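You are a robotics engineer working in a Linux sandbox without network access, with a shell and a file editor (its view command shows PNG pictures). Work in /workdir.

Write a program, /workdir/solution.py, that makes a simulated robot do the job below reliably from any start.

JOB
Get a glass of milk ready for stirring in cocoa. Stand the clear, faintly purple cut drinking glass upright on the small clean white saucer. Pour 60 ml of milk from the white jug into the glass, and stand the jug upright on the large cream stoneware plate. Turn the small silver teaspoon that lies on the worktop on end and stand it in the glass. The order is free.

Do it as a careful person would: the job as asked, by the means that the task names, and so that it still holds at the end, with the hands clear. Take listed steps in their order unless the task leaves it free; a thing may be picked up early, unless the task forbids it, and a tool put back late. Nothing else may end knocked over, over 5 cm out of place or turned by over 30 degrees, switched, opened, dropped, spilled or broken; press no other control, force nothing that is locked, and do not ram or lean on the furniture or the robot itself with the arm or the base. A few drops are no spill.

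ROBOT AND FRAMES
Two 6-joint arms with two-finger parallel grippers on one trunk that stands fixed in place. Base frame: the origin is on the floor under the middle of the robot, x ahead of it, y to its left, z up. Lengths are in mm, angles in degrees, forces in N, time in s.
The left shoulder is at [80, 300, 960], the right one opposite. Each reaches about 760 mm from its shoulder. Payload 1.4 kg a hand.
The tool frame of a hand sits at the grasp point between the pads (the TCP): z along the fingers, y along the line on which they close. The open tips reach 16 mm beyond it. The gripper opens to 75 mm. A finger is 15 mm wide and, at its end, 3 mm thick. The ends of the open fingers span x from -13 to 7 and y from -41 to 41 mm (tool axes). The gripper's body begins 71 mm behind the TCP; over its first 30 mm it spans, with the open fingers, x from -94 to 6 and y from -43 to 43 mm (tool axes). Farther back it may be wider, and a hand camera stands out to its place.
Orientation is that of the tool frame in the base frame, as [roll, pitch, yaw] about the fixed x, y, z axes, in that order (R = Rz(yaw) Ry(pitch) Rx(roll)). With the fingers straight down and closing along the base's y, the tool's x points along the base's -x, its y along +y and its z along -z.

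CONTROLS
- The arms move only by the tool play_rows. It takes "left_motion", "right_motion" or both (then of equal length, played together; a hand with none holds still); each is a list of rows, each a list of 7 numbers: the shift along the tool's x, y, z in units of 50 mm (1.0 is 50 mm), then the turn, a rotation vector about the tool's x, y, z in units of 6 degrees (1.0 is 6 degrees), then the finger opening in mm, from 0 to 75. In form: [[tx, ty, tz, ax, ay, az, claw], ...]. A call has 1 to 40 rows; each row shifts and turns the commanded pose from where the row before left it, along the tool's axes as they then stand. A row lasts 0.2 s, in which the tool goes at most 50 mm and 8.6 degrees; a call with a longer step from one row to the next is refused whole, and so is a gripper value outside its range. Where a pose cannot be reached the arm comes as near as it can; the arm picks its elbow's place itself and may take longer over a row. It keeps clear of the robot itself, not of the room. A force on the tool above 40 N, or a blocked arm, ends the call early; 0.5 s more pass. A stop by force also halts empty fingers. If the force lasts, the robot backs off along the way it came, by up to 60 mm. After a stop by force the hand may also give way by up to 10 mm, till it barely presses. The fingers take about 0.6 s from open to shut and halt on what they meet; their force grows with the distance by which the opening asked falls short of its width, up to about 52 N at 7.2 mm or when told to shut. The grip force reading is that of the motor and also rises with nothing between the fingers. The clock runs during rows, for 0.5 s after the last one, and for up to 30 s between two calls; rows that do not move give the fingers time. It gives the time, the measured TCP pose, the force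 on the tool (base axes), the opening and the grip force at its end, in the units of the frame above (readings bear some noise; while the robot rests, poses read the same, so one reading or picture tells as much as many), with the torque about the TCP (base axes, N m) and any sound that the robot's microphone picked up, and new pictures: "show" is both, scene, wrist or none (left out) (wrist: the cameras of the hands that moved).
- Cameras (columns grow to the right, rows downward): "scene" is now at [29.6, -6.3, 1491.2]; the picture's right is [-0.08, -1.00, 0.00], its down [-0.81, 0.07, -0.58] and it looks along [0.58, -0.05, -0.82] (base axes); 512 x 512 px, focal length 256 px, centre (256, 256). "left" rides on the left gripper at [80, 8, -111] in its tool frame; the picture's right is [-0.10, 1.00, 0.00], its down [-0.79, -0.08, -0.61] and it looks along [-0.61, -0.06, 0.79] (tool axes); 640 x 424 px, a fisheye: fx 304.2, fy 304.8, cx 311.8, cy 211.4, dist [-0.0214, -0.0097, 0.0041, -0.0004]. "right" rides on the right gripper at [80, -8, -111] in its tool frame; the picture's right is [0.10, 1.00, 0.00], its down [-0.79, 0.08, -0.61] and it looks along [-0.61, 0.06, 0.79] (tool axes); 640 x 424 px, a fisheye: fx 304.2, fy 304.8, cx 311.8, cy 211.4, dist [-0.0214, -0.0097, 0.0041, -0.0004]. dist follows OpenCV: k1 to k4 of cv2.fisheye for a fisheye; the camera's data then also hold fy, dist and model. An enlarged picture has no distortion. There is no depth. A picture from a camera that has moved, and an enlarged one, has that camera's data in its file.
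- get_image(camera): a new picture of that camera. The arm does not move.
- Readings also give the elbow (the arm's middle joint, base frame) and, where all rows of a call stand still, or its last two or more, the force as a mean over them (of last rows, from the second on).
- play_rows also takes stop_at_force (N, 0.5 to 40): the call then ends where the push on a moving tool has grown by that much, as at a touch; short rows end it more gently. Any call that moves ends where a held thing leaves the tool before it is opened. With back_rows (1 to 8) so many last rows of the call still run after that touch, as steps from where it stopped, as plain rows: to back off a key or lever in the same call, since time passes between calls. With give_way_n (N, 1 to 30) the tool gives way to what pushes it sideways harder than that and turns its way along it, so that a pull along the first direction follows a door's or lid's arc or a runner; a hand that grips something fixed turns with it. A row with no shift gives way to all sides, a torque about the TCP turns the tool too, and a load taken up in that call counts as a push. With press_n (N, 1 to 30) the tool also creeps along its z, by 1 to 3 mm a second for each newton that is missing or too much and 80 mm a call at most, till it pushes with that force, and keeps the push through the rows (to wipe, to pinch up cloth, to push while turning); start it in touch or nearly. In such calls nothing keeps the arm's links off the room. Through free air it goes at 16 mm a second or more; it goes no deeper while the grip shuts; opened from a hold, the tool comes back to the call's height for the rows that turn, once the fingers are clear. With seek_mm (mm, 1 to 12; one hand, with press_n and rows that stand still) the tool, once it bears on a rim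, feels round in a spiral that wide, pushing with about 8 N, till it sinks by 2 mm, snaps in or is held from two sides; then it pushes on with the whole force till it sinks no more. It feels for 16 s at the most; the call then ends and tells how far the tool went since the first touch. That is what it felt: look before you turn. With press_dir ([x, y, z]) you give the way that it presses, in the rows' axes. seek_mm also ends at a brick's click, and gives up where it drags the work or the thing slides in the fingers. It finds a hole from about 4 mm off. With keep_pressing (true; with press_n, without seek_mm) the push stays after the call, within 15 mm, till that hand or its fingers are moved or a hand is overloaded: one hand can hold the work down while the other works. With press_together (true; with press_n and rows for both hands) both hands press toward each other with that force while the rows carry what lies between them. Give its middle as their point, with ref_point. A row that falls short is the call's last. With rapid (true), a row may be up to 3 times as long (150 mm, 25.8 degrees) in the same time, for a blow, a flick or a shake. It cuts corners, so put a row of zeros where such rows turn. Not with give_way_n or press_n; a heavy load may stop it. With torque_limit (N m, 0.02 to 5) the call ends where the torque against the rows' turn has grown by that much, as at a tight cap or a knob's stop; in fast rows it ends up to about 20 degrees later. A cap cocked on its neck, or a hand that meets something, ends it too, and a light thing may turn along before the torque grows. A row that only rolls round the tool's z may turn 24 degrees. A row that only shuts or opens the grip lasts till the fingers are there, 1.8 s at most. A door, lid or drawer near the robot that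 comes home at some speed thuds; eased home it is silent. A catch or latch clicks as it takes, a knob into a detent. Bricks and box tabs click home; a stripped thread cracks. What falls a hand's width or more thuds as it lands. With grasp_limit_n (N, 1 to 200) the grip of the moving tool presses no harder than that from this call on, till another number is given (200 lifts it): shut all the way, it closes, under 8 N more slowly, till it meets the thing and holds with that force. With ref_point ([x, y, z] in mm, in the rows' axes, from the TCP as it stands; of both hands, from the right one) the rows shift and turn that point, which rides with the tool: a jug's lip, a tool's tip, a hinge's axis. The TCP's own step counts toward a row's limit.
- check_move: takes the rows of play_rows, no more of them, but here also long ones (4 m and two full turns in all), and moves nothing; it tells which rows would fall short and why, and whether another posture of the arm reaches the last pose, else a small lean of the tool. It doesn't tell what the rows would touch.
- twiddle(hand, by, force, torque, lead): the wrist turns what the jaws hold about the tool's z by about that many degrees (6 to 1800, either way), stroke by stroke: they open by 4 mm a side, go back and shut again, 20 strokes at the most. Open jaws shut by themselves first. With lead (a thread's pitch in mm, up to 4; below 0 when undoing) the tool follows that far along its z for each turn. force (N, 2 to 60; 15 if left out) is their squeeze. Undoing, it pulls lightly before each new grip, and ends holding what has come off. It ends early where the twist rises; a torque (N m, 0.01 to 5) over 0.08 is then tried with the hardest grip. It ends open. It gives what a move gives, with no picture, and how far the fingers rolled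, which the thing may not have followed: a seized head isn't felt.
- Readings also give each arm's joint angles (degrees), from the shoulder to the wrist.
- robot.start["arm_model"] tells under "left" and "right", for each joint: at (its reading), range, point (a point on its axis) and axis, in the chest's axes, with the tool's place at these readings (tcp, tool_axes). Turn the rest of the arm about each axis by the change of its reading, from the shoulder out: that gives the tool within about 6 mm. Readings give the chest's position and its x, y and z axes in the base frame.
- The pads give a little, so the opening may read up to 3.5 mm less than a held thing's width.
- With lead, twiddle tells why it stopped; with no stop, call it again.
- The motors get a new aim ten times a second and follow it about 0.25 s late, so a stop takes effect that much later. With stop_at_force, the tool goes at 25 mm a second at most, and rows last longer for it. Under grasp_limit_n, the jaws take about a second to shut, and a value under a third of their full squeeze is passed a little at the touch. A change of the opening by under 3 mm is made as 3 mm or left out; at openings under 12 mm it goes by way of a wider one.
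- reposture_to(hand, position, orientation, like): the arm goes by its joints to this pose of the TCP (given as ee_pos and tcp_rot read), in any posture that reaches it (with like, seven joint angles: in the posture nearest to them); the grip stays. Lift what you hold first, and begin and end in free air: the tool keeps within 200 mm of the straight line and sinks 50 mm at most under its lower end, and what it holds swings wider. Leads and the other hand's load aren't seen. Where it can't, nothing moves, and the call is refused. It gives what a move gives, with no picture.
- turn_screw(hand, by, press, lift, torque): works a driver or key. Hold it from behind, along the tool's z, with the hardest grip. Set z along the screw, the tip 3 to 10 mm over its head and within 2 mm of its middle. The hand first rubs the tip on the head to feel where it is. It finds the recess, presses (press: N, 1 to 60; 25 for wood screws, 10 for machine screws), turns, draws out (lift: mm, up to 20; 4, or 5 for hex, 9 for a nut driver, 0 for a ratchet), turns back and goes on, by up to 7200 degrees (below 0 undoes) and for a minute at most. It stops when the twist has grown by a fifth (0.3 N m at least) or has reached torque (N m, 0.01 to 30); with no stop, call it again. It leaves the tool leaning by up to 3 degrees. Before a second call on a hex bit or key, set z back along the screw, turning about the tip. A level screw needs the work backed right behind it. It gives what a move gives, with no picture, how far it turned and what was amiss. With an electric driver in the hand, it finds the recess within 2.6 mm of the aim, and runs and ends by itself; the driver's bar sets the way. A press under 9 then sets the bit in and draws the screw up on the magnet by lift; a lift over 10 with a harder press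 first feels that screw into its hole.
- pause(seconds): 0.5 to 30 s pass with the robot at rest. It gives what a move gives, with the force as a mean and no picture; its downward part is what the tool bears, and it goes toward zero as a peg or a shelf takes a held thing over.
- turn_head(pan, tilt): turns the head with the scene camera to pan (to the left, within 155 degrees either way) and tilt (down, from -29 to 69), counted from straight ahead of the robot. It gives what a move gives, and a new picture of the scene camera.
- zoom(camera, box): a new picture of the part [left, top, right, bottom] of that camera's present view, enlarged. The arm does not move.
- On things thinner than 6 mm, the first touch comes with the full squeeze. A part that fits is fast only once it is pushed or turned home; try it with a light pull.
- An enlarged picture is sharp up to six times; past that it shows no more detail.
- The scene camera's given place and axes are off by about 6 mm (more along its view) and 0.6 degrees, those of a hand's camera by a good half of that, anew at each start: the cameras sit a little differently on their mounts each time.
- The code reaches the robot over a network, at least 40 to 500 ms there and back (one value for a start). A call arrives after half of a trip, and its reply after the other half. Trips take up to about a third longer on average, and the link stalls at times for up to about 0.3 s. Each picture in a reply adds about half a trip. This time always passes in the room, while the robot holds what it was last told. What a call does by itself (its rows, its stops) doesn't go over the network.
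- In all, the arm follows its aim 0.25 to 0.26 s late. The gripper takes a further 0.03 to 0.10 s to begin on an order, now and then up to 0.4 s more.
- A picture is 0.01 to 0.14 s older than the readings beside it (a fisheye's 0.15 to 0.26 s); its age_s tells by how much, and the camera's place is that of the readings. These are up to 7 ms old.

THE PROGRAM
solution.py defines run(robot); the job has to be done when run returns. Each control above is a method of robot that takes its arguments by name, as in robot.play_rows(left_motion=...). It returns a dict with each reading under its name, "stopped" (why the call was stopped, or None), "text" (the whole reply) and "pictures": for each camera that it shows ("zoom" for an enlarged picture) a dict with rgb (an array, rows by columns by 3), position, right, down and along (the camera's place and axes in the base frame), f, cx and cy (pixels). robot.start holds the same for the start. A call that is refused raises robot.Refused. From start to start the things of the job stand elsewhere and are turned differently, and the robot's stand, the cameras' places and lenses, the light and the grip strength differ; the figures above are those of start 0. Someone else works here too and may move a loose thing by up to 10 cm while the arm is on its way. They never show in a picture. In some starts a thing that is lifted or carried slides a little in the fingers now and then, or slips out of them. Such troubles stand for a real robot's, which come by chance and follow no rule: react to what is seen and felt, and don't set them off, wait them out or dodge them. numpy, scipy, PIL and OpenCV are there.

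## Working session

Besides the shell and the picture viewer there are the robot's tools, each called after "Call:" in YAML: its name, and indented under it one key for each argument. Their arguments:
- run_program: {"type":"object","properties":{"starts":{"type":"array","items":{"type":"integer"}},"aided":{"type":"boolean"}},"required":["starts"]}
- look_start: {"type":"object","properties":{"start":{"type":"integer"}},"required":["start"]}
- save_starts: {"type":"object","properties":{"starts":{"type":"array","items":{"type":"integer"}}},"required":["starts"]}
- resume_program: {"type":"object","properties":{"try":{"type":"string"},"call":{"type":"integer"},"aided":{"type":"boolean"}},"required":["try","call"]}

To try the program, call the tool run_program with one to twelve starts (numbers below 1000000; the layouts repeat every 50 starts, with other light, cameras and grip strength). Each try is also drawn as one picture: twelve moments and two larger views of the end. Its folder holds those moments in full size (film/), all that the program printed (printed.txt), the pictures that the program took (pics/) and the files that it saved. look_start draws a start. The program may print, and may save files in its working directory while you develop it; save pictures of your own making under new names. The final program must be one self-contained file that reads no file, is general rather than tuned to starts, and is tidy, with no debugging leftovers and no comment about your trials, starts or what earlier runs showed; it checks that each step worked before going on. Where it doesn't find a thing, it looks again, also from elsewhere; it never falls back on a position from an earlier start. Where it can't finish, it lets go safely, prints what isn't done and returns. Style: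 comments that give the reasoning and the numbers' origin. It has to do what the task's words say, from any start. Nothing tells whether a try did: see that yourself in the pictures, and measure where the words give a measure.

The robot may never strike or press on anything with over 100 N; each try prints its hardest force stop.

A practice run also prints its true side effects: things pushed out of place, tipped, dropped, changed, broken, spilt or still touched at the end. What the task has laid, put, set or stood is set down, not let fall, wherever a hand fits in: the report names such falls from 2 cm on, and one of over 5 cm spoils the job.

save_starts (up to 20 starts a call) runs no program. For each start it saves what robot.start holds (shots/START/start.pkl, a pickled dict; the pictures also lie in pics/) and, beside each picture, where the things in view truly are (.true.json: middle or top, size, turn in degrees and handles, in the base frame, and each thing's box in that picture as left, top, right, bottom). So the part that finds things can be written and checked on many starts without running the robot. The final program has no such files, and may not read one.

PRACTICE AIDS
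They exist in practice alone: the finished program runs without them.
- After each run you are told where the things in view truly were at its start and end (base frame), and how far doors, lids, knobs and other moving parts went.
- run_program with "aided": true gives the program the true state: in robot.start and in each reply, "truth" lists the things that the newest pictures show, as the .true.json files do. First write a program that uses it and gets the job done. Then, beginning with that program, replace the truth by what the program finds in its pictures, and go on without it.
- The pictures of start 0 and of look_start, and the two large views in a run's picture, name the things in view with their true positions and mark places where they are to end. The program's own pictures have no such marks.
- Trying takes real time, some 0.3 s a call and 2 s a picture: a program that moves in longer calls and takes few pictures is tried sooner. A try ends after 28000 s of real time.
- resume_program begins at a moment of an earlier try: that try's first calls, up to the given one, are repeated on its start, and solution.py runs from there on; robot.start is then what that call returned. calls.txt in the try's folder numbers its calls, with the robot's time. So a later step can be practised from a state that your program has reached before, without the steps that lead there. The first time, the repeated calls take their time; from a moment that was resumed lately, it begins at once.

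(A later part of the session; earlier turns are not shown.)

```bash
cd /workdir; cat src/h_job.py
```

```text
# ------------------------------------------------------------------------------------------------
# The job
# ------------------------------------------------------------------------------------------------

# Parked, the hands are out of the scene camera's view of the worktop.
PARK = {"left": pose(aim(45, 55), [330, 560, 1120]), "right": pose(aim(-30, 55), [330, -470, 1120])}

# Poses of the left hand (x, y, z, azimuth, pitch, roll), mirrored for the right one. They lie above
# all that stands on the front of a worktop. Those for the calibration turn every wrist joint widely.
CALIBRATION_POSES = [(360, 360, 1110, -20, 50, 0), (470, 370, 1110, -50, 45, 20), (560, 310, 1100, 5, 35, 0),
                     (540, 190, 1105, -35, 40, -65), (450, 140, 1100, -40, 45, 0), (400, 150, 1100, 10, 60, 0),
                     (400, 220, 1100, 15, 55, 75), (380, 280, 1100, -25, 58, -75), (470, 260, 1080, -5, 62, 0),
                     (480, 300, 1130, 15, 35, -40)]
LOOKOUTS = [(330, 330, 1100, 0, 68, 0), (340, 170, 1100, -30, 68, 0), (480, 240, 1100, -20, 55, 0)]

# The least score of a true fit; the likeliest wrong places score well under these.
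SURE = {"glass": 0.38, "jug": 0.42, "spoon": 0.27, "saucer": 0.5, "plate": 0.5}


def mirrored(hand, x, y, z, azimuth, pitch, roll):
    return pose(aim(azimuth * SIDE[hand], pitch, roll * SIDE[hand]), [x, y * SIDE[hand], z])


def box_around(place, reach, height):
    return lattice((-reach, reach), (-reach, reach), (0, height)).reshape(-1, 3) + place


class Job:
    """Looks, takes the next step that the worktop's state calls for, parks the hands, and looks again."""

    def __init__(self, robot):
        self.robot = robot
        self.body = Body(robot)
        self.arms = self.body.arms
        self.room = Room()
        self.plan = Planner(self.arms, self.room)
        self.held = None                    # the move that brings the held thing back to where it stood
        self.near = {}                      # for a hand among the things: how to open, how far to back out
        self.milk = 0.0                     # ml, as last measured
        self.tilt = 0.0                     # of the jug
        self.calibrated = False
        self.view = None                    # of the last survey
        self.spoon_taken = False            # toward the glass, since that survey

    # Getting ready ------------------------------------------------------------------------------

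    def unfold(self):
        """The hands may hang before the worktop's edge: they rise there, and only then go out."""
        self.body.play({hand: straight(arm.goal, moved(arm.goal, UP * max(0, 1000 - arm.goal[2, 3])), 30)
                        for hand, arm in self.arms.items()})
        self.body.play({hand: arm.by_joints(arm.goal, tool_at(
            arm.base, [joints_for(arm.base, arm.goal)[0], -10, 85, 75, 0, 0])) for hand, arm in self.arms.items()})
        for hand in SIDE:
            self.body.resync(hand)
        self.body.head_picture = self.robot.turn_head(pan=0, tilt=48)["pictures"]["scene"]

    def both_to(self, poses, **options):
        """Both hands, high over the worktop, to these poses; they rest there for a sharp picture."""
        self.body.play({hand: arm.by_joints(arm.goal, poses[hand]) + [poses[hand]] * 3
                        for hand, arm in self.arms.items()}, **options)

    def calibrate(self):
        self.both_to(PARK)
        head_view = self.whole_view(1000, 1120, 720)
        shots = []
        for numbers in CALIBRATION_POSES:
            self.both_to({hand: mirrored(hand, *numbers) for hand in SIDE}, show="wrist")
            reply = self.body.reply
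            shots += [(hand, reply, details(self.body.hand_view(hand, reply["pictures"][hand]), 450))
                      for hand in SIDE]
        self.both_to(PARK)
        calibrate(self.body, head_view, shots)
        self.calibrated = True

    # Looking ------------------------------------------------------------------------------------

    def whole_view(self, x=860, z=1010, focal=660):
        """The scene camera's view of the worktop as far as x and z, at nearly a pixel a millimetre."""
        return self.body.head_view([(NEAR[0], y, TOP) for y in (-600, 560)] + [(x, 0, z)], focal)

    def find(self, name, finder, low=NEAR, high=FAR):
        """Search a view for a thing between two corners; note and return its frame, or None."""
        fits = finder.search(low, high, TOP, 24 if name == "spoon" else 6)
        if name in self.room.things:
            fits.append(finder.refine(self.room.things[name], range(0, 360, 6)))
        score, frame = max(fits, key=lambda fit: fit[0])
        NOTE('find', name, score, frame)
        if score < SURE[name]:
            return None
        self.room.things[name] = frame
        return frame

    def set_on_support(self, name, finder):
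        """One picture does not tell near from high: slide a thing along its ray to what it stands on."""
        frame = self.room.things[name]
        ray = finder.view.eye - frame[:3, 3]
        rise = self.room.support(frame[:3, 3]) - frame[2, 3]
        if abs(rise) > 1:
            self.room.things[name] = finder.refine(moved(frame, ray * rise / ray[2]))[1]

    def survey(self):
        """Find all things and the clutter. Each thing that is found is left out for the next ones."""
        room, view = self.room, self.whole_view()
        middle = np.array([550, 0, TOP])
        finders, missing = {}, []
        for name in ("glass", "jug", "plate", "saucer"):
            finders[name] = Finder(view, name, middle)
            if self.find(name, finders[name]) is None:
                missing.append(name)
                room.things.pop(name, None)
            else:
                room.hide(view, name)
        for name in {"glass", "jug"} - set(missing):
            self.set_on_support(name, finders[name])
        if "plate" in room.things:
            room.edge = front_edge(view, min(room.place(name)[0] - room.bulk(name)[0, 4] / 2 for name in room.things))
        if self.spoon_taken and "glass" in room.things:
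            room.spoon_in_glass = mouth_changed(self.view, view, room.place("glass"))
        self.view, self.spoon_taken = view, False
        front = [room.edge + 15, -400], [room.edge + 330, FAR[1]]
        if self.find("spoon", Finder(view, "spoon", middle), *front) is not None:
            room.spoon_in_glass = False
            room.hide(view, "spoon")
        else:
            room.things.pop("spoon", None)
            missing += ["spoon"] * (not room.spoon_in_glass)
        room.set_clutter(find_clutter(view, room.edge))
        for name in missing:
            if not self.look_around(name) and name != "spoon":      # without it, the rest can be done
                raise Trouble(f"the {name} is not to be seen")

    def look_around(self, name):
        """Search for a thing with the hands' cameras; tell whether it was found."""
        for numbers in LOOKOUTS:
            self.both_to({hand: mirrored(hand, *numbers) for hand in SIDE}, show="wrist")
            for hand in SIDE:
                view = self.body.hand_view(hand, self.body.reply["pictures"][hand])
                for other in set(self.room.things) - set(DISHES):
                    self.room.hide(view, other)
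                middle = view.eye + 230 * level(numbers[3] * SIDE[hand])
                finder = Finder(view, name, np.r_[middle[:2], TOP])
                if self.find(name, finder, middle[:2] - (150, 220), middle[:2] + 220) is not None:
                    if name not in DISHES:
                        self.set_on_support(name, finder)
                    self.both_to(PARK)
                    return True
        self.both_to(PARK)
        return False

    def confirm(self, name, view):
        """Whether a thing is still where it was seen: no place within 11 cm may fit clearly better.

        The view then corrects its place across the line of sight; along it, a picture tells little.
        """
        frame, place = self.room.things[name], self.room.place(name)
        for other in {"glass", "jug"} & set(self.room.things) - {name}:
            if name in DISHES or apart(self.room.place(other), view.eye) < apart(place, view.eye):
                self.room.hide(view, other)
        finder, yaws = Finder(view, name, place), range(-6, 7, 3)
        sight = unit(view.eye - place - UP * BULK[name][0][3] / 2)
        fits = [finder.refine(pose(frame[:3, :3], other), yaws, sight)
                for other in [place, *finder.candidates(place - 110, place + 110, place[2], 4)]]
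        score, found = max([fit for fit in fits if gap(fit[1], frame)[0] < 14] + fits[:1], key=lambda fit: fit[0])
        rival = max(fit[0] for fit in fits)
        NOTE('confirm', name, score, found, view=view, was=frame, rival=rival)
        if score < max(rival - 0.1, 0.2):
            return False
        shift = found[:3, 3] - place
        self.room.things[name] = pose(found[:3, :3], place + (shift - sight * (shift @ sight)) * [1, 1, 0])
        return True

    def look_closely(self, hand, name):
        if not self.confirm(name, self.body.hand_view(hand)):
            raise Trouble(f"the {name} is not where it was seen")

    def stayed(self, name):
        """Whether the scene camera sees a thing at its known place; if not, it finds the new one."""
        place = self.room.place(name)
        view = self.body.head_view(box_around(place, self.room.bulk(name)[0, 4] + 15, BULK[name][0][3]), 720)
        if self.confirm(name, view):
            return True
        view = self.whole_view()
        if self.held:
            self.room.hide(view, self.held.name)
        if self.find(name, Finder(view, name, place)) is None:
            raise Trouble(f"the {name} is not where it was seen")
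        return False

    # Handling -----------------------------------------------------------------------------------

    def go(self, hand, end, mm=20.0, rest=0):
        """Straight to a pose, mm a row."""
        self.body.play({hand: straight(self.arms[hand].goal, end, mm) + [end] * rest})

    def travel(self, hand, end, held=None):
        depth, way = self.plan.free_way(hand, end, held)
        if depth > 10 and end is not PARK[hand]:
            raise Trouble(f"the {hand} hand has no free way")
        self.body.play({hand: way + [end]})

    def set_fingers(self, hand, opening, **options):
        self.arms[hand].opening = opening
        self.body.play({hand: [self.arms[hand].goal] * 2}, **options)

    def holds(self, move):
        low, high = HANDLING[move.name].widths
        return self.arms[move.hand].opening == 0 and low < self.body.width(move.hand) < high

    def check_hold(self, move):
        if not self.holds(move):
            raise Trouble(f"the {move.name} is not in the fingers")

    def take(self, move):
        """Look at the thing from close by, once more just before the fingers reach it, and grip it."""
        hand, name, arm, handling = move.hand, move.name, self.arms[move.hand], HANDLING[move.name]
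        arm.opening = handling.opening
        stops = stops_before(name, move.grip)
        self.travel(hand, self.room.things[name] @ stops[0])
        self.look_closely(hand, name)
        for stop in stops[1:]:
            self.go(hand, self.room.things[name] @ stop, rest=1)
            self.near[hand] = handling.opening, handling.approach / 2
            self.look_closely(hand, name)
        tool = self.room.things[name] @ move.grip
        self.near[hand] = handling.opening, handling.approach
        self.go(hand, backed(tool, 0.4 * handling.approach), 15)
        self.body.settle(hand, 1.5, 2)
        self.go(hand, moved(tool, -3 * UP) if name == "spoon" else tool, 0.1 * handling.approach)
        NOTE('at grip', name, hand, self.body.tool(hand), tool)
        self.set_fingers(hand, 0, grasp_limit_n=handling.squeeze)
        self.check_hold(move)
        self.held = move._replace(target=self.room.things[name])
        arm.load, arm.load_at = handling.weight, apply(inverse(move.grip), handling.balance)

    def carry(self, move):
        """Bring the held thing to just above its target."""
        hand, name = move.hand, move.name
        planned = self.plan.carry_way(hand, name, move.grip, self.room.things[name], move.target)
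        if not planned:
            raise Trouble(f"there is no way to carry the {name}")
        way = planned[1]
        self.go(hand, way[0], 6, rest=1)
        self.check_hold(move)
        self.body.play({hand: way[1:] + way[-1:]})
        self.room.things[name] = way[-1] @ inverse(move.grip)
        self.body.settle(hand, 2)
        self.check_hold(move)

    def set_down(self, move):
        """Lower the held thing, leave its weight to what it stands on, let go and back out."""
        hand, arm, tool = move.hand, self.arms[move.hand], move.target @ move.grip
        self.go(hand, moved(tool, UP), 5)
        arm.load = 0.0
        self.go(hand, moved(tool, -2 * UP), rest=1)
        NOTE('at set', move.name, hand, self.body.tool(hand), tool)
        self.room.things[move.name] = move.target
        self.let_go(hand)

    def let_go(self, hand):
        opening, distance = self.near[hand]
        self.held, self.arms[hand].load = None, 0.0
        self.set_fingers(hand, opening)
        del self.near[hand]
        self.go(hand, backed(self.arms[hand].goal, distance), 12)

    def deliver(self, move, dish, targets):
        """Carry the held thing over a dish and set it down once the dish is seen to be there."""
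        for _ in range(3):
            self.carry(move)
            seen = self.room.place(dish)
            if self.stayed(dish):
                self.set_down(move._replace(target=moved(move.target, (self.room.place(dish) - seen) * [1, 1, 0])))
                return
            move = self.onward(targets())
        raise Trouble(f"the {dish} does not stay in its place")

    def onward(self, targets):
        """A new move for the held thing."""
        move = self.plan.move(self.held.name, [(0, self.held.grip)], targets, [self.held.hand])
        if not move:
            raise Trouble(f"there is no place for the {self.held.name}")
        return move

    def park(self):
        for hand, arm in self.arms.items():
            if gap(arm.goal, PARK[hand])[0] > 20:
                self.travel(hand, PARK[hand])
                self.body.resync(hand)

    def put_back(self, move):
        arm = self.arms[move.hand]
        if move.name == "spoon":
            self.go(move.hand, moved(arm.goal, UP * np.interp(arm.goal[2, 3], [1000, 1020, 1160], [20, 140, 0])))
            self.travel(move.hand, moved(move.target @ move.grip, 45 * UP), self.plan.spoon_parts(move.grip))
            self.spoon_taken = False
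        else:
            self.room.things[move.name] = arm.goal @ inverse(move.grip)
            self.carry(move)
        self.set_down(move)

    def recover(self):
        """After a trouble: put back what is still held, get the hands clear, and tell if that worked."""
        for attempt in range(4):
            try:
                move = self.held
                if move and self.holds(move):
                    if attempt == 2:        # it does not get back, so it goes down where it is
                        place = apply(self.arms[move.hand].goal @ inverse(move.grip), np.zeros(3))
                        move = move._replace(target=pose(move.target[:3, :3], [*place[:2], self.room.support(place)]))
                    self.put_back(move)
                for hand in list(self.near):
                    self.let_go(hand)
                self.park()
                return True
            except (Trouble, self.robot.Refused) as trouble:
                print("Trouble:", trouble)
        return False

    # The steps ----------------------------------------------------------------------------------

    def shift(self, move):
        self.take(move)
        self.carry(move)
        self.set_down(move)

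    def put_on(self, move, dish, targets):
        self.take(move)
        self.deliver(move, dish, targets)

    def stand_spoon(self, move):
        hand, arm = move.hand, self.arms[move.hand]
        self.take(move)
        self.spoon_taken = True
        self.go(hand, backed(arm.goal, 50), 8)
        for _ in range(3):
            self.check_hold(move)
            self.travel(hand, moved(move.target @ move.grip, UP * SPOON_ABOVE), self.plan.spoon_parts(move.grip))
            self.body.settle(hand)
            if self.stayed("glass"):
                break
            move = self.plan.spoon_to_glass([(0, hand, move.grip)])
            if not move:
                raise Trouble("the glass is out of reach")
        self.check_hold(move)
        self.go(hand, moved(move.target @ move.grip, UP * 15), 12)
        self.body.settle(hand, 2, 1)
        self.go(hand, move.target @ move.grip, 5)
        self.held, arm.load = None, 0.0
        self.room.spoon_in_glass = True
        del self.room.things["spoon"], self.near[hand]
        self.set_fingers(hand, 32)
        self.go(hand, moved(backed(arm.goal, 75), UP * 20), 12)

    def pour(self, pouring, move):
        self.arms["left"].opening = OPEN
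        self.travel("left", pouring.watch)
        self.body.settle("left")
        self.take(move)
        if not self.stayed("glass"):
            raise Trouble("the glass has been moved")
        self.carry(move)
        if not self.stayed("glass"):
            raise Trouble("the glass has been moved")
        self.fill(move, pouring.azimuth)
        self.deliver(self.onward(self.plan.plate_places()), "plate", self.plan.plate_places)

    def gauge(self):
        """A function that measures the milk with the left camera, from where that now is."""
        glass = self.room.place("glass")
        pixels = self.body.hand_view("left").pixels(box_around(glass, 34, 45))
        half = np.ptp(pixels, axis=0).max() / 2
        box = [round(value) for value in (*(pixels.mean(0) - half), *(pixels.mean(0) + half))]

        def measure():
            picture = self.robot.zoom(camera="left", box=box)["pictures"]["zoom"]
            wall = unrolled_wall(self.body.hand_view("left", picture), glass)
            NOTE('wall', self.tilt, wall, self.body.width('right'))
            self.milk = read_milk(wall)
            NOTE('milk', '%.1f' % self.milk)
        return measure

    def tip(self, azimuth, tilt, step):
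        """Tip the jug about its lip to this tilt, by step degrees a row."""
        tilts = np.linspace(self.tilt, tilt, int(abs(tilt - self.tilt) / step) + 2)[1:]
        self.tilt = tilt
        self.body.play({"right": [tipped_jug(self.room.place("glass"), azimuth, each) @ POURING_GRIP
                                  for each in tilts]})

    def fill(self, move, azimuth):
        """Tip the jug a little at a time, each time by less than the missing milk calls for.

        What runs out at a tilt is what the jug cannot hold there, so the flow ends by itself.
        """
        measure, reached = self.gauge(), 35.0
        measure()
        while self.milk < MILK - 3.5 and reached < MOST_TILT:
            try:
                self.tip(azimuth, 35, 3)
                self.body.settle("right", 2)
                self.tip(azimuth, reached, 3)
                while self.milk < MILK - 1 and reached < MOST_TILT:
                    self.check_hold(move)
                    reached += np.clip(0.75 * (MILK - self.milk) / ML_PER_DEGREE, 0.5, 4)
                    self.tip(azimuth, reached, 1.5)
                    self.robot.pause(seconds=2.5)
                    measure()
            finally:
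                self.tip(azimuth, 0, 4)
            measure()                       # the ripples, which read up to 3 ml high, are gone by now
        if self.milk < MILK - 3.5:
            raise Trouble("the jug is empty")

    def stands_on(self, name, dish, within):
        return apart(self.room.place(name), self.room.place(dish)) < within

    def undone(self):
        """What is left of the job, as far as it was seen."""
        seen = set(self.room.things)
        parts = {"the glass is not on the saucer": {"glass", "saucer"} <= seen and self.stands_on("glass", "saucer", 14),
                 f"the glass holds {self.milk:.0f} ml of milk": self.milk > MILK - 5,
                 "the jug is not on the plate": {"jug", "plate"} <= seen and self.stands_on("jug", "plate", 70),
                 "the spoon is not in the glass": self.room.spoon_in_glass}
        return [part for part, done in parts.items() if not done]

    def step(self):
        """Do the next thing. The saucer may be too far back for pouring, so the glass goes there last."""
        plan, room = self.plan, self.room
        on_plate = self.stands_on("jug", "plate", 70)
        if self.milk <= MILK - 5:
            if pour := on_plate and plan.pour():
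                return self.pour(*pour)
            if not on_plate or not plan.picks("jug", [(0, POURING_GRIP)], ["right"]):
                if move := plan.turn_jug():
                    return self.put_on(move, "plate", plan.plate_places)
                if move := plan.fetch_jug():
                    return self.shift(move)
            elif move := plan.glass_for_pouring() or "spoon" in room.things and plan.shift_spoon():
                return self.shift(move)
        elif not on_plate:
            if move := plan.move("jug", JUG_GRIPS, plan.plate_places(), ["right"]):
                return self.put_on(move, "plate", plan.plate_places)
        else:
            if "spoon" in room.things:
                if move := plan.spoon_to_glass(plan.picks("spoon", STANDING_GRIPS, SIDE)):
                    return self.stand_spoon(move)
                if move := plan.shift_spoon():
                    return self.shift(move)
            if not self.stands_on("glass", "saucer", 14):
                if move := plan.move("glass", GLASS_GRIPS, plan.saucer_places()):
                    return self.put_on(move, "saucer", plan.saucer_places)
        raise Trouble("no next step is within reach")


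def run(robot):
    job = Job(robot)
    troubles = 0
    for _ in range(24):                     # a smooth job takes five to seven rounds
        try:
            if not job.calibrated:
                job.unfold()
                job.calibrate()
            job.survey()
            if not job.undone():
                print(f"Done; the glass holds {job.milk:.0f} ml of milk.")
                return
            job.step()
            job.park()
        except (Trouble, robot.Refused) as trouble:
            print("Trouble:", trouble)
            troubles += 1
            if not job.recover() or troubles == 8:
                break
    print("Not done:", "; ".join(job.undone()))
```

```bash
cd /workdir; cat src/d_things.py src/g_milk.py; cat dev/tail.py dev/mk.sh
```

```text
# ------------------------------------------------------------------------------------------------
# The things and how they look
# ------------------------------------------------------------------------------------------------
# Shapes were measured in side views. A thing's place is the middle of its foot; the spoon's lies
# under its bowl. Yaw points to the jug's spout, and along the spoon toward its bowl.

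GLASS_WALL = np.array([(31.5, 0), (36.3, 6), (36.7, 12), (37.3, 30), (36.3, 50), (35.3, 70), (34, 90),
                       (33, 100), (32.5, 110)])                                 # radius, height
GLASS_FLOOR, GLASS_HEIGHT = 8.0, 110.0
JUG_WALL = np.array([(27.5, 0), (31, 9), (34, 18), (36.8, 30), (37.4, 38), (36, 46), (33.3, 58), (30, 72),
                     (29, 85), (30.5, 100)])
JUG_LIP = np.array([37.0, 0.0, 100.0])
JUG_HANDLE = np.array([(-39, 0, 87.5), (-49, 0, 88.5), (-62.5, 0, 84), (-71, 0, 73.5), (-72.5, 0, 63),
                       (-67.5, 0, 50.5), (-57, 0, 38), (-47.5, 0, 31)])             # the tube's middle
SPOON_EDGE = np.array([(-118, 3.5, 2), (-112, 5.3, 2), (-95, 5, 3.5), (-70, 4, 8), (-45, 2.8, 12.5),
                       (-27, 2.8, 13), (-21, 6, 11), (-15, 11.5, 10), (-5, 14.3, 9), (5, 13.7, 8.5),
                       (14, 10, 8), (19, 5.5, 7.5), (21, 0, 7.5)])              # along, across, height
SAUCER_RADIUS, SAUCER_RIM, SAUCER_FLOOR = 64.5, 19.0, 6.0
PLATE_RADIUS, PLATE_RIM, PLATE_FLOOR = 139.5, 23.0, 8.0


def ring(radius, height, count):
    angles = np.linspace(0, 2 * np.pi, count, endpoint=False)
    return np.stack([radius * np.cos(angles), radius * np.sin(angles), np.full(count, float(height))], 1)


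def along_curve(corners, count):
    """Evenly spread points of a polygon line, with its directions there."""
    run = np.r_[0, np.cumsum(np.linalg.norm(np.diff(corners, axis=0), axis=1))]
    marks = np.linspace(0, run[-1], 2 * count + 1)
    points = np.stack([np.interp(marks, run, column) for column in corners.T], 1)
    return points[1::2], unit(points[2::2] - points[:-1:2])


def circle_edges(radius, height, count):
    points = ring(radius, height, count)
    return np.stack([points, unit(np.cross(UP, points))], 1)


def wall_edges(wall, eye, count):
    """Where rays from the eye graze a turned wall, and the directions of that outline."""
    points, slopes = along_curve(wall, count)
    radius, height, flare = points[:, 0], points[:, 1], slopes[:, 0] / slopes[:, 1]
    cosine = (radius - flare * (height - eye[2])) / max(math.hypot(eye[0], eye[1]), 1.0)
    edges = []
    for side in (1, -1):
        angle = math.atan2(eye[1], eye[0]) + side * np.arccos(np.clip(cosine, -1, 1))
        place = np.stack([radius * np.cos(angle), radius * np.sin(angle), height], 1)
        normal = np.stack([np.cos(angle), np.sin(angle), -flare], 1)
        edges.append(np.stack([place, unit(np.cross(normal, place - eye))], 1)[np.abs(cosine) < 1])
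    return np.concatenate(edges)


def unhidden(edges, wall, eye):
    """The edges that a turned solid does not hide from the eye."""
    points = edges[:, None, 0] + unit(eye - edges[:, None, 0]) * np.arange(4.0, 130, 6)[:, None]
    inside = np.hypot(points[..., 0], points[..., 1]) < np.interp(points[..., 2], wall[:, 1], wall[:, 0] - 1, 0, 0)
    return edges[~inside.any(1)]


def facing(wall, eye, heights, angles):
    """Points on the side of a turned wall that faces the eye."""
    return np.array([level(azimuth_of(eye) + angle) * np.interp(height, wall[:, 1], wall[:, 0]) + UP * height
                     for height in heights for angle in angles])


# A look holds, in the thing's own frame and for an eye in that frame: its edges (point and
# direction), points where the picture is plain, points where it is busy, and further edges that show
# only at some yaws. Without 'turned', it holds only what looks alike at any yaw.

Look = collections.namedtuple("Look", "edges plain busy further", defaults=(np.zeros((0, 3)), np.zeros((0, 2, 3))))


def glass_look(eye, turned):
    edges = [wall_edges(GLASS_WALL, eye, 20), circle_edges(30.3, GLASS_HEIGHT - 1, 32),
             unhidden(circle_edges(32.3, 1, 32), GLASS_WALL + [0.5, 0], eye)]
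    beside = facing(GLASS_WALL + [12, 0], eye, range(0, 46, 15), (-90, 90))
    before = facing(GLASS_WALL + [11, 0], eye, [0], range(-60, 61, 30))
    plain = np.concatenate([beside, before])
    # A low eye sees what stands far behind, not the worktop. Milk hides the cut pattern low down.
    return Look(np.concatenate(edges), plain[plain[:, 2] < 0.3 * eye[2] - 15],
                facing(GLASS_WALL, eye, range(45, 106, 10), range(-60, 61, 20)))


def jug_look(eye, turned):
    rim = circle_edges(28.3, 99, 32)
    wall = np.concatenate([wall_edges(JUG_WALL, eye, 22), unhidden(circle_edges(28.5, 1, 24), JUG_WALL, eye)])
    plain = facing(JUG_WALL, eye, range(30, 80, 12), range(-50, 51, 20))
    if not turned:
        return Look(np.concatenate([wall, rim]), plain)
    middle, directions = along_curve(JUG_HANDLE, 16)
    across = 4.7 * unit(np.cross(directions, middle - eye))
    handle = np.concatenate([np.stack([middle + side * across, directions], 1) for side in (1, -1)])
    spout = [np.stack(along_curve(np.array([(23, 19.5 * side, 99), (31, 10 * side, 99.5), (37, 2 * side, 100)]), 4), 1)
             for side in (1, -1)]
    return Look(np.concatenate([wall, rim[rim[:, 0, 0] < 23], *spout]),
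                plain[plain[:, 0] > -1.3 * np.abs(plain[:, 1])],        # not under the handle or its shadow
                further=unhidden(handle, JUG_WALL, eye))


def spoon_look(eye, turned):
    bowl = np.concatenate([ring(5, 7, 5), ring(11, 8, 9)])
    if not turned:
        return Look(circle_edges(16, 9, 24), ring(30, 0, 16), bowl)
    # The bowl counts double, as any straight edge passes for the handle.
    sides = [np.stack(along_curve(part * [1, side, 1], 21), 1)
             for part in (SPOON_EDGE[:6], SPOON_EDGE[5:]) for side in (1, -1)]
    around = [(along, side * (14 if along < -35 else 26), 0) for along in range(-120, 30, 12) for side in (1, -1)]
    return Look(np.concatenate(sides), np.array(around + [(-130, 0, 0), (32, 0, 0)], float), bowl)


def saucer_look(eye, turned):
    return Look(circle_edges(SAUCER_RADIUS, SAUCER_RIM, 64), ring(47, 14, 24))


def plate_look(eye, turned):
    return Look(circle_edges(PLATE_RADIUS, PLATE_RIM, 96), ring(118, 19, 32))


LOOKS = {"glass": glass_look, "jug": jug_look, "spoon": spoon_look, "saucer": saucer_look,
         "plate": plate_look}


def edge_field(rgb, blur):
    """For each pixel: its edge's direction (as a doubled angle, so without sign) and edginess, 0 to 1.

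    Slopes are taken of the logarithm, which leaves brightness and colour cast out. A slope of
    2.5 % a pixel, some three times the grain, counts half.
    """
    image = cv2.GaussianBlur(np.log(rgb.astype(np.float32) + 25), (0, 0), 0.7)
    dx, dy = (cv2.Sobel(image, -1, *order, scale=1 / 8) for order in ((1, 0), (0, 1)))
    tensor = np.stack([(dx * dx - dy * dy).mean(2), (2 * dx * dy).mean(2), (dx * dx + dy * dy).mean(2)], 2)
    tensor = cv2.GaussianBlur(tensor, (0, 0), blur)
    return tensor / (tensor[..., 2:] + 0.025 ** 2)


def relative_colours(view):
    """The logarithm of each pixel's colour over the view's usual one, which is the worktop's."""
    colours = cv2.GaussianBlur(np.log(view.rgb.astype(np.float32) + 25), (0, 0), 1.5)
    return colours - np.median(colours[view.clear > 0][::7], axis=0)


def tint(colours):
    return np.linalg.norm(colours - colours.mean(-1, keepdims=True), axis=-1)


class Finder:
    """Finds a thing in a view by laying its outline on the picture's edges."""

    def __init__(self, view, name, around):
        self.view, self.look, self.has_yaw = view, LOOKS[name], name in ("jug", "spoon")
        scale = np.clip(view.focal[0] / np.linalg.norm(around - view.eye), 0.7, 2.5)      # pixels a mm
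        clear = cv2.erode(view.clear, np.ones((5, 5), np.uint8)).astype(np.float32)[..., None]
        self.coarse, self.fine = (np.concatenate([edge_field(view.rgb, size) * clear, clear], 2)
                                  for size in (1.6 * scale, 0.5))
        self.fine[..., :2] = cv2.GaussianBlur(self.fine[..., :2].copy(), (0, 0), max(0.8, 0.8 * scale))

    def scores(self, field, frame, shifts, turned=True):
        """How well the thing fits the picture, up to about 1, at the frame moved by each shift."""
        outline, plain, busy, further = self.look(apply(inverse(frame), self.view.eye), turned)
        edges = np.concatenate([outline, further])
        points = apply(frame, np.concatenate([edges[:, 0], plain, busy]))
        count = len(edges)
        way = self.view.pixels(apply(frame, edges[:, 0] + edges[:, 1])) - self.view.pixels(points[:count])
        length, way = np.linalg.norm(way, axis=1), unit(way)        # an edge counts as long as it shows
        wanted = -length[:, None] * np.stack([way[:, 0] ** 2 - way[:, 1] ** 2, 2 * way[:, 0] * way[:, 1]], 1)
        values = sample(field, self.view.pixels(points + shifts[:, None]))
        fit, flat, rough = np.split(values, [count, count + len(plain)], axis=1)
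        # What is out of sight does not count against a place, as long as 60 % of the outline shows.
        # Further edges count by how much better they fit than chance, lest a yaw win by hiding them.
        main = np.arange(count) < len(outline)
        shown = np.maximum(fit[..., 3] @ (length * main), 0.6 * length @ main + 1e-9)
        score = ((fit[..., :2] * wanted).sum((1, 2)) - 0.2 * fit[..., 3] @ (length * ~main)) / shown
        if len(busy):
            score *= np.minimum(rough[..., 2].sum(1) / np.maximum(rough[..., 3].sum(1), 0.6 * len(busy)) / 0.7, 1)
        return score - 0.75 * np.maximum(flat[..., 2].sum(1) / (flat[..., 3].sum(1) + 1e-3) - 0.15, 0)

    def candidates(self, low, high, height, count):
        """The likeliest places between two corners, on a 4 mm grid, whatever the yaw."""
        shifts = grid(22, 4)
        places, scores = [], []
        for x, y in itertools.product(*(np.arange(low[k] + 22, high[k] + 22, 48) for k in (0, 1))):
            places.append(shifts + [x, y, height])
            scores.append(self.scores(self.coarse, pose(np.eye(3), [x, y, height]), shifts, False))
        places, scores = np.concatenate(places), np.concatenate(scores)
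        found = []
        for _ in range(count):
            found.append(places[scores.argmax()])
            scores[np.linalg.norm(places - found[-1], axis=1) < 14] = -9
        return found

    def refine(self, frame, yaws=(0,), normal=UP):
        """Score and frame of the best fit near a frame: turned by these yaws, shifted across the normal."""
        across = level(azimuth_of(normal) + 90)
        stages = [(self.coarse, 8, 2.0, yaws), (self.fine, 4, 1.0, np.arange(-6, 7, 2)),
                  (self.fine, 1.5, 0.3, np.arange(-2, 2.1, 0.5))]
        for field, reach, step, yaws in stages:
            shifts = grid(reach, step) @ np.array([across, np.cross(across, normal), normal])
            frames = [frame @ pose(rz(yaw), 0) for yaw in (yaws if self.has_yaw else [0])]
            scores = np.array([self.scores(field, each, shifts) for each in frames])
            best = np.unravel_index(scores.argmax(), scores.shape)
            frame = moved(frames[best[0]], shifts[best[1]])
        return float(scores.max()), frame

    def doubt(self, frame, colours):
        """What speaks against a fit. The job's things are all but grey, and their plain parts all alike."""
        edges, plain, *_ = self.look(apply(inverse(frame), self.view.eye), True)
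        pixels = [self.view.pixels(apply(frame, points)) for points in (edges[:, 0], plain)]
        outline, flat = (sample(colours, each)[sample(self.view.clear, each) > 0] for each in pixels)
        if not len(outline) or not len(flat):
            return 1.0
        unseen = 1 - min(len(outline) / len(edges), len(flat) / len(plain))
        return (2 * max(0.0, tint(outline).mean() - 0.12) + 0.3 * unseen
                + np.interp(flat.std(0).mean(), [0.12, 0.18], [0, 0.22]))

    def search(self, low, high, height, count):
        """The fits at the likeliest places between two corners."""
        fits = [self.refine(pose(np.eye(3), place), range(0, 360, 6))
                for place in self.candidates(low, high, height, count)]
        colours = relative_colours(self.view)
        return [(score - self.doubt(frame, colours), frame) for score, frame in fits]


def grid(reach, step):
    marks = np.arange(-reach, reach + step / 2, step)
    return np.array([(x, y, 0.0) for x in marks for y in marks])


# ------------------------------------------------------------------------------------------------
# Measuring the milk
# ------------------------------------------------------------------------------------------------
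# Seen from the side, milk is an even light band that begins at the glass's floor; above it, the cut
# pattern makes the wall busy. Both ends are read from one picture, so the camera's pitch drops out.

MILK = 60.0                                 # ml
ML_PER_MM = 3.7                             # the glass is 68.6 mm wide inside
ML_PER_DEGREE = 4.5                         # the most that the jug gives for a degree of tilt
BLURRED_ENDS = 0.7                          # mm that the band seems shorter than it is
WALL_HEIGHTS = np.arange(-4, 45, 0.1)


def unrolled_wall(view, glass):
    """The picture of the glass's near wall by height (rows) and angle (columns)."""
    toward = azimuth_of(view.eye - glass)
    ways = np.array([level(toward + angle) for angle in np.arange(-50, 50.1, 0.5)])
    points = glass + 35 * ways + UP * WALL_HEIGHTS[:, None, None]
    return sample(view.rgb.astype(np.float32), view.pixels(points))


def read_milk(wall):
    """The millilitres that an unrolled wall shows; under about 25 it shows none."""
    light = cv2.GaussianBlur(np.log(wall.mean(2) + 10), (0, 0), 3, sigmaY=1.5)
    slope = np.percentile(np.abs(np.gradient(light, WALL_HEIGHTS, axis=0)), 70, axis=1)
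    busy = slope > 0.04                     # a mm; ten times what the grain gives
    inside = GLASS_FLOOR + 6                # above the floor even if the heights are 4 mm off
    bottom = WALL_HEIGHTS[busy & (WALL_HEIGHTS < inside)].max(initial=0)
    top = WALL_HEIGHTS[busy & (WALL_HEIGHTS > inside)].min(initial=WALL_HEIGHTS[-1])
    if bottom < GLASS_FLOOR - 5 or busy[WALL_HEIGHTS > 35].mean() < 0.6:
        raise Trouble("the glass is not where the milk goes")
    return ML_PER_MM * (top - bottom + BLURRED_ENDS) if top - bottom > 4 else 0.0


# ---- development only
import pickle as _pickle, time as _time
np.set_printoptions(precision=1, suppress=True, linewidth=170)
NAMES = dict(glass='drinking glass', saucer='saucer', jug='milk jug', plate='large stoneware plate', spoon='teaspoon')
class _Log:
    def __init__(s, robot):
        s._r = robot; s.start = robot.start; s.Refused = robot.Refused; s.log = [('start', {}, robot.start)]; s.truth = {}; s.see(robot.start); s.t = 0
    def see(s, r):
        for t in r.get('truth') or []: s.truth[t['name']] = t
        s.t = r.get('t', getattr(s, 't', 0))
    def __getattr__(s, name):
        def call(**k):
            t0 = _time.time(); r = getattr(s._r, name)(**k); s.see(r); k = dict(k, real=_time.time() - t0)
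            s.log.append((name, k, {a: b for a, b in r.items() if a not in ('pictures', 'arm_model')}))
            if r.get('stopped'): _out('STOP', r['stopped'])
            if 'reach' in r.get('text', ''): _out('TEXT', r['text'][:150])
            return r
        return call
NOTES = []; _F = open('notes.txt', 'w')
def _out(*a): print(len(LOG.log) - 1, 't%.0f' % LOG.t, *a, file=_F, flush=True)
def true_frame(name):
    t = LOG.truth.get(NAMES[name])
    if not t: return None
    c = np.array(t['centre'][:2] + [t['foot_top_z'][0]], float); y = t['yaw']
    if name == 'jug': c = c - 20 * level(y); y = wrap(y + 180)
    if name == 'spoon': c = c + 49 * level(y)
    return c, y, t['tilt']
def NOTE(kind, *a, **k):
    if kind in ('find', 'confirm'):
        name, score, F = a; t = true_frame(name); e = ''
        if t: e = 'err %s %s' % (F[:3, 3] - t[0], '%.0f' % wrap(azimuth_of(F[:3, 0]) - t[1]) if name in ('jug', 'spoon') else '') + (' TILT %d' % t[2] if t[2] > 3 else '')
        _out(kind, name, '%.2f' % score, F[:3, 3].round(), e, 'moved %s rival %.2f' % (F[:2, 3] - k['was'][:2, 3], k['rival']) if k else '')
        if k: k = dict(view=dict(k['view'].__dict__), was=k['was'], truth=t)
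    elif kind in ('at grip', 'at set'): _out(kind, a[0], a[1], a[2][:3, 3] - a[3][:3, 3], '%.1f' % gap(a[2], a[3])[1], 'w', LOG.log[-1][2].get(a[1] + '_grip_width'))
    elif kind == 'held':
        t = true_frame(a[0]) if LOG.truth else None
        if t: _out(kind, a[0], t[0] - a[1][:3, 3], 'tilt', t[2])
    elif kind == 'wall': a = (a[0], a[1].astype(np.uint8), *a[2:]); _out(kind, a[0], *a[2:])
    elif kind != 'view': _out(kind, *a)
    NOTES.append((len(LOG.log) - 1, kind, a, k))
def _wrap(name):
    f = getattr(Job, name)
    def g(self, *a, **k):
        m = next((x for x in a if isinstance(x, Move)), None)
        _out('==', name, *([m.name, m.hand, '%.1f' % m.cost, m.target[:3, 3].round()] if m else []))
        return f(self, *a, **k)
    setattr(Job, name, g)
for _n in ('shift', 'put_on', 'stand_spoon', 'pour', 'recover', 'look_around'): _wrap(_n)
_wv = Job.whole_view
def _whole(self, *a):
    v = _wv(self, *a); NOTE('view', view=dict(v.__dict__, clear=v.clear.copy()), truth={n: true_frame(n) for n in NAMES}); return v
Job.whole_view = _whole
_cal = calibrate
def calibrate(body, *a):
    _cal(body, *a); NOTES.append((len(LOG.log) - 1, 'cal', (), {h: (m.offset, m.bend, m.mount, m.base) for h, m in body.arms.items()}))
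    _out('cal', *[(m.offset, m.base) for m in body.arms.values()])
_run = run
def run(robot):
    global LOG
    LOG = _Log(robot); t0 = _time.time()
    try: _run(LOG)
    finally:
        _out('end real %.0f cpu %.0f' % (_time.time() - t0, _time.process_time()))
        _pickle.dump((LOG.log, NOTES), open('log.pkl', 'wb'))
#!/bin/bash
cd /workdir; cat src/[a-z]_*.py "$@" dev/tail.py > solution.py; python -m pyflakes solution.py 2>/dev/null || python -m py_compile solution.py; wc -l solution.py
```

```bash
cd /workdir; cat dev/tp.py; cat dev/res.py; cat dev/tr.py; ls dev runs | head -120
```

```text
# offline planning test on the known layouts
from lib import *
import json,os
def layout(i):
    t={x['name']:x for x in json.load(open(f'/workdir/shots/{i}/pics/000_scene.true.json'))['things']}
    s=pickle.load(open(f'/workdir/shots/{i}/start.pkl','rb')); T={}
    for k,n in dict(glass='drinking glass',saucer='saucer',jug='milk jug',plate='large stoneware plate',spoon='teaspoon').items():
        c=np.array(t[n]['centre'][:2]+[900.]); y=t[n]['yaw'] if k in('jug','spoon') else 0
        if k=='jug': c=c-20*level(y); y=wrap(y+180)
        if k=='spoon': c=c+49*level(y)
        T[k]=pose(rz(y),c)
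    return s,T
def clutter(p):
    C=[]
    for (x,y),r,h in (((175,562),45,130),((212,740),100,60),((167,110),50,60),((195,-60),45,130),((-50,900),30,50),((-50,980),30,50),((225,-265),100,100)):
        for d in grid(r,12):
            if np.hypot(d[0],d[1])<=r: C.append((p[0]+x+d[0],p[1]+y+d[1],900+h,8))
    for y in range(170,520,12): C.append((p[0]+268,p[1]+y,1040,8))
    return np.array(C,float)
def desc(m,R):
    F=R.things[m.name];b=np.array([60,300*SIDE[m.hand],0]);t0=F@m.grip;t1=m.target@m.grip
    f=lambda t:'%d/%d'%(wrap(azimuth_of(t[:3,2])-azimuth_of(t[:3,3]-b)),np.degrees(np.arcsin(-t[2,2])))
    return '%s%s[%.1f %s>%s @%d,%d]'%(m.name[0],m.hand[0].upper(),m.cost,f(t0),f(t1),*m.target[:2,3])
def sim(i,rng=None):
    s,T=layout(i);R=Room();R.things=T;R.edge=T['plate'][0,3]-150+4;C=clutter(T['plate'][:3,3])
    if rng is not None:
        for _ in range(100):
            n=rng.choice(list(T)); old=T[n]; T[n]=moved(old,rng.uniform(50,100)*level(rng.uniform(0,360)))@pose(rz(rng.uniform(-30,30)*(n in('jug','spoon'))),0)
            R.clutter=C; e=R.edge; R.edge-=20+20*(n=='plate')
            ok=Planner({},R).spot_cost(n,T[n],50)<9; R.edge=e
            if ok: break
            T[n]=old
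        o='%s>%d,%d '%(n,*T[n][:2,3])
    else: o=''
    R.set_clutter(C)
    P=Planner({h:Arm(h,s) for h in SIDE},R);poured=False;t=time.time()
    for a in P.arms.values():
        g=np.random.default_rng(i);a.offset=g.normal(0,1,6)*[.3,.3,.3,3,2.5,3];t0=pose(aim(0,90),[420,a.read_base[1],TOP]);q=joints_for(a.read_base,t0);a.base=t0[:3,3]-tool_at(np.zeros(3),q+a.misreading(q))[:3,3]
    on=lambda n,d,r:apart(R.place(n),R.place(d))<r
    for step in range(12):
        if not poured:
            p=on('jug','plate',70) and P.pour()
            if p:
                o+='POUR[%.1f %.1f az%d w%d] '%(p[0].cost,p[1].cost,p[0].azimuth,azimuth_of(p[0].watch[:3,2]));poured=True;continue
            if not on('jug','plate',70) or not P.picks('jug',[(0,POURING_GRIP)],['right']): m=P.turn_jug() or P.fetch_jug()
            else: m=P.glass_for_pouring() or P.shift_spoon()
        elif not R.spoon_in_glass: m=P.spoon_to_glass(P.picks('spoon',STANDING_GRIPS,SIDE)) or P.shift_spoon()
        elif not on('glass','saucer',10): m=P.move('glass',GLASS_GRIPS,P.saucer_places())
        else: return o+'OK %.0fs'%(time.time()-t)
        if not m: return o+'FAIL'
        o+=desc(m,R)+' '
        if m.name=='spoon' and m.target[2,3]>920: R.spoon_in_glass=True;del R.things['spoon']
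        else: R.things[m.name]=m.target if m.name!='glass' else pose(np.eye(3),m.target[:3,3])
    return o+'LOOP'
if __name__=='__main__':
    a,b=int(sys.argv[1]),int(sys.argv[2])
    for i in range(a,b): print(i,sim(i%40,np.random.default_rng(i) if i>=40 else None),flush=True)

def restore(robot, run):
    import pickle
    L, N = pickle.load(open('/workdir/runs/%s/log.pkl' % run, 'rb'))
    j = Job(robot) if 'scene' in robot.start.get('pictures', {}) else None
    if j is None:
        robot.start = dict(robot.start, pictures=robot.get_image(camera='scene')['pictures']); j = Job(robot)
    i, cal = [(i, k) for i, kind, a, k in N if kind == 'cal'][-1]
    for h, m in j.arms.items():
        m.offset, m.bend, m.mount, m.base = cal[h]; m.restart(robot.start)
    v = [k['view'] for n, kind, a, k in N if kind == 'view' and n > i][0]
    j.body.head_error = inverse(camera_pose(j.body.head_picture)) @ v['camera']
    j.calibrated = True
    for h in SIDE: j.body.resync(h)
    return j
# tr.py run hand thing from to
from lib import *
run,h,name=sys.argv[1:4]; L,N=notes(run); nm=dict(glass='drinking glass',jug='milk jug',spoon='teaspoon')[name]
arm=Arm(h,L[0][2]); arm.offset,arm.bend,arm.mount,arm.base=[k for i,kind,a,k in N if kind=='cal'][-1][h]
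for i in range(int(sys.argv[4]),int(sys.argv[5])+1):
    n,k,r=L[i]
    if h+'_ee_pos' not in r: continue
    t=truth(r,nm); T=arm.tool(r)
    print(i,n[:5],len(k.get(h+'_motion',[])),'t%.1f'%r['t'],'tcp',T[:3,3].round(),'lee %.0f'%arm.leeway(T),'F',np.round(r[h+'_contact_force']),'w',r[h+'_grip_width'],r[h+'_gripper_force'],t and (t['centre'][:2],t['foot_top_z'],t['yaw'],t['tilt']),(r['stopped'] or '')[:60],'SHORT' if 'short' in r['text'] or 'reach' in r['text'] else '')
dev:
an.py
an2.py
an3.py
ba.py
built.py
dump.py
e1.py
e2.py
e3.py
e4.py
e5.py
e6.py
e7.py
e8.py
e9.py
fit2.py
geo.py
kin.py
lib.py
mk.sh
mont.py
mv.py
par.sh
res.py
sfm.py
t1.py
t10.py
t11.py
t12.py
t13.py
t14.py
t15.py
t16.py
t17.py
t18.py
t19.py
t2.py
t20.py
t21.py
t22.py
t23.py
t24.py
t25.py
t26.py
t27.py
t28.py
t29.py
t3.py
t4.py
t5.py
t6.py
t7.py
t8.py
t9.py
tail.py
tc.py
tc2.py
tc3.py
tf.py
tf2.py
tf3.py
tp.py
tr.py
tw.py
vc.py
vc2.py
vw.py
vw2.py
x1.py
x2.py
xl2.py
xl3.py
xlib.py

runs:
003_start0
004_start23
005_start13
005_start23
006_start23
007_start23
008_start23
009_start23
010_start23
011_start23
012_start23
013_start23
014_start23
014_start28
015_start11
015_start18
015_start2
015_start24
015_start28
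015_start36
015_start38
015_start4
015_start7
015_start8
016_start23
017_start23
018_start0
018_start10
018_start2
018_start23
018_start28
018_start6
019_start0
019_start10
019_start13
019_start17
019_start2
019_start20
019_start24
019_start3
019_start5
019_start8
020_start0
021_start0
```

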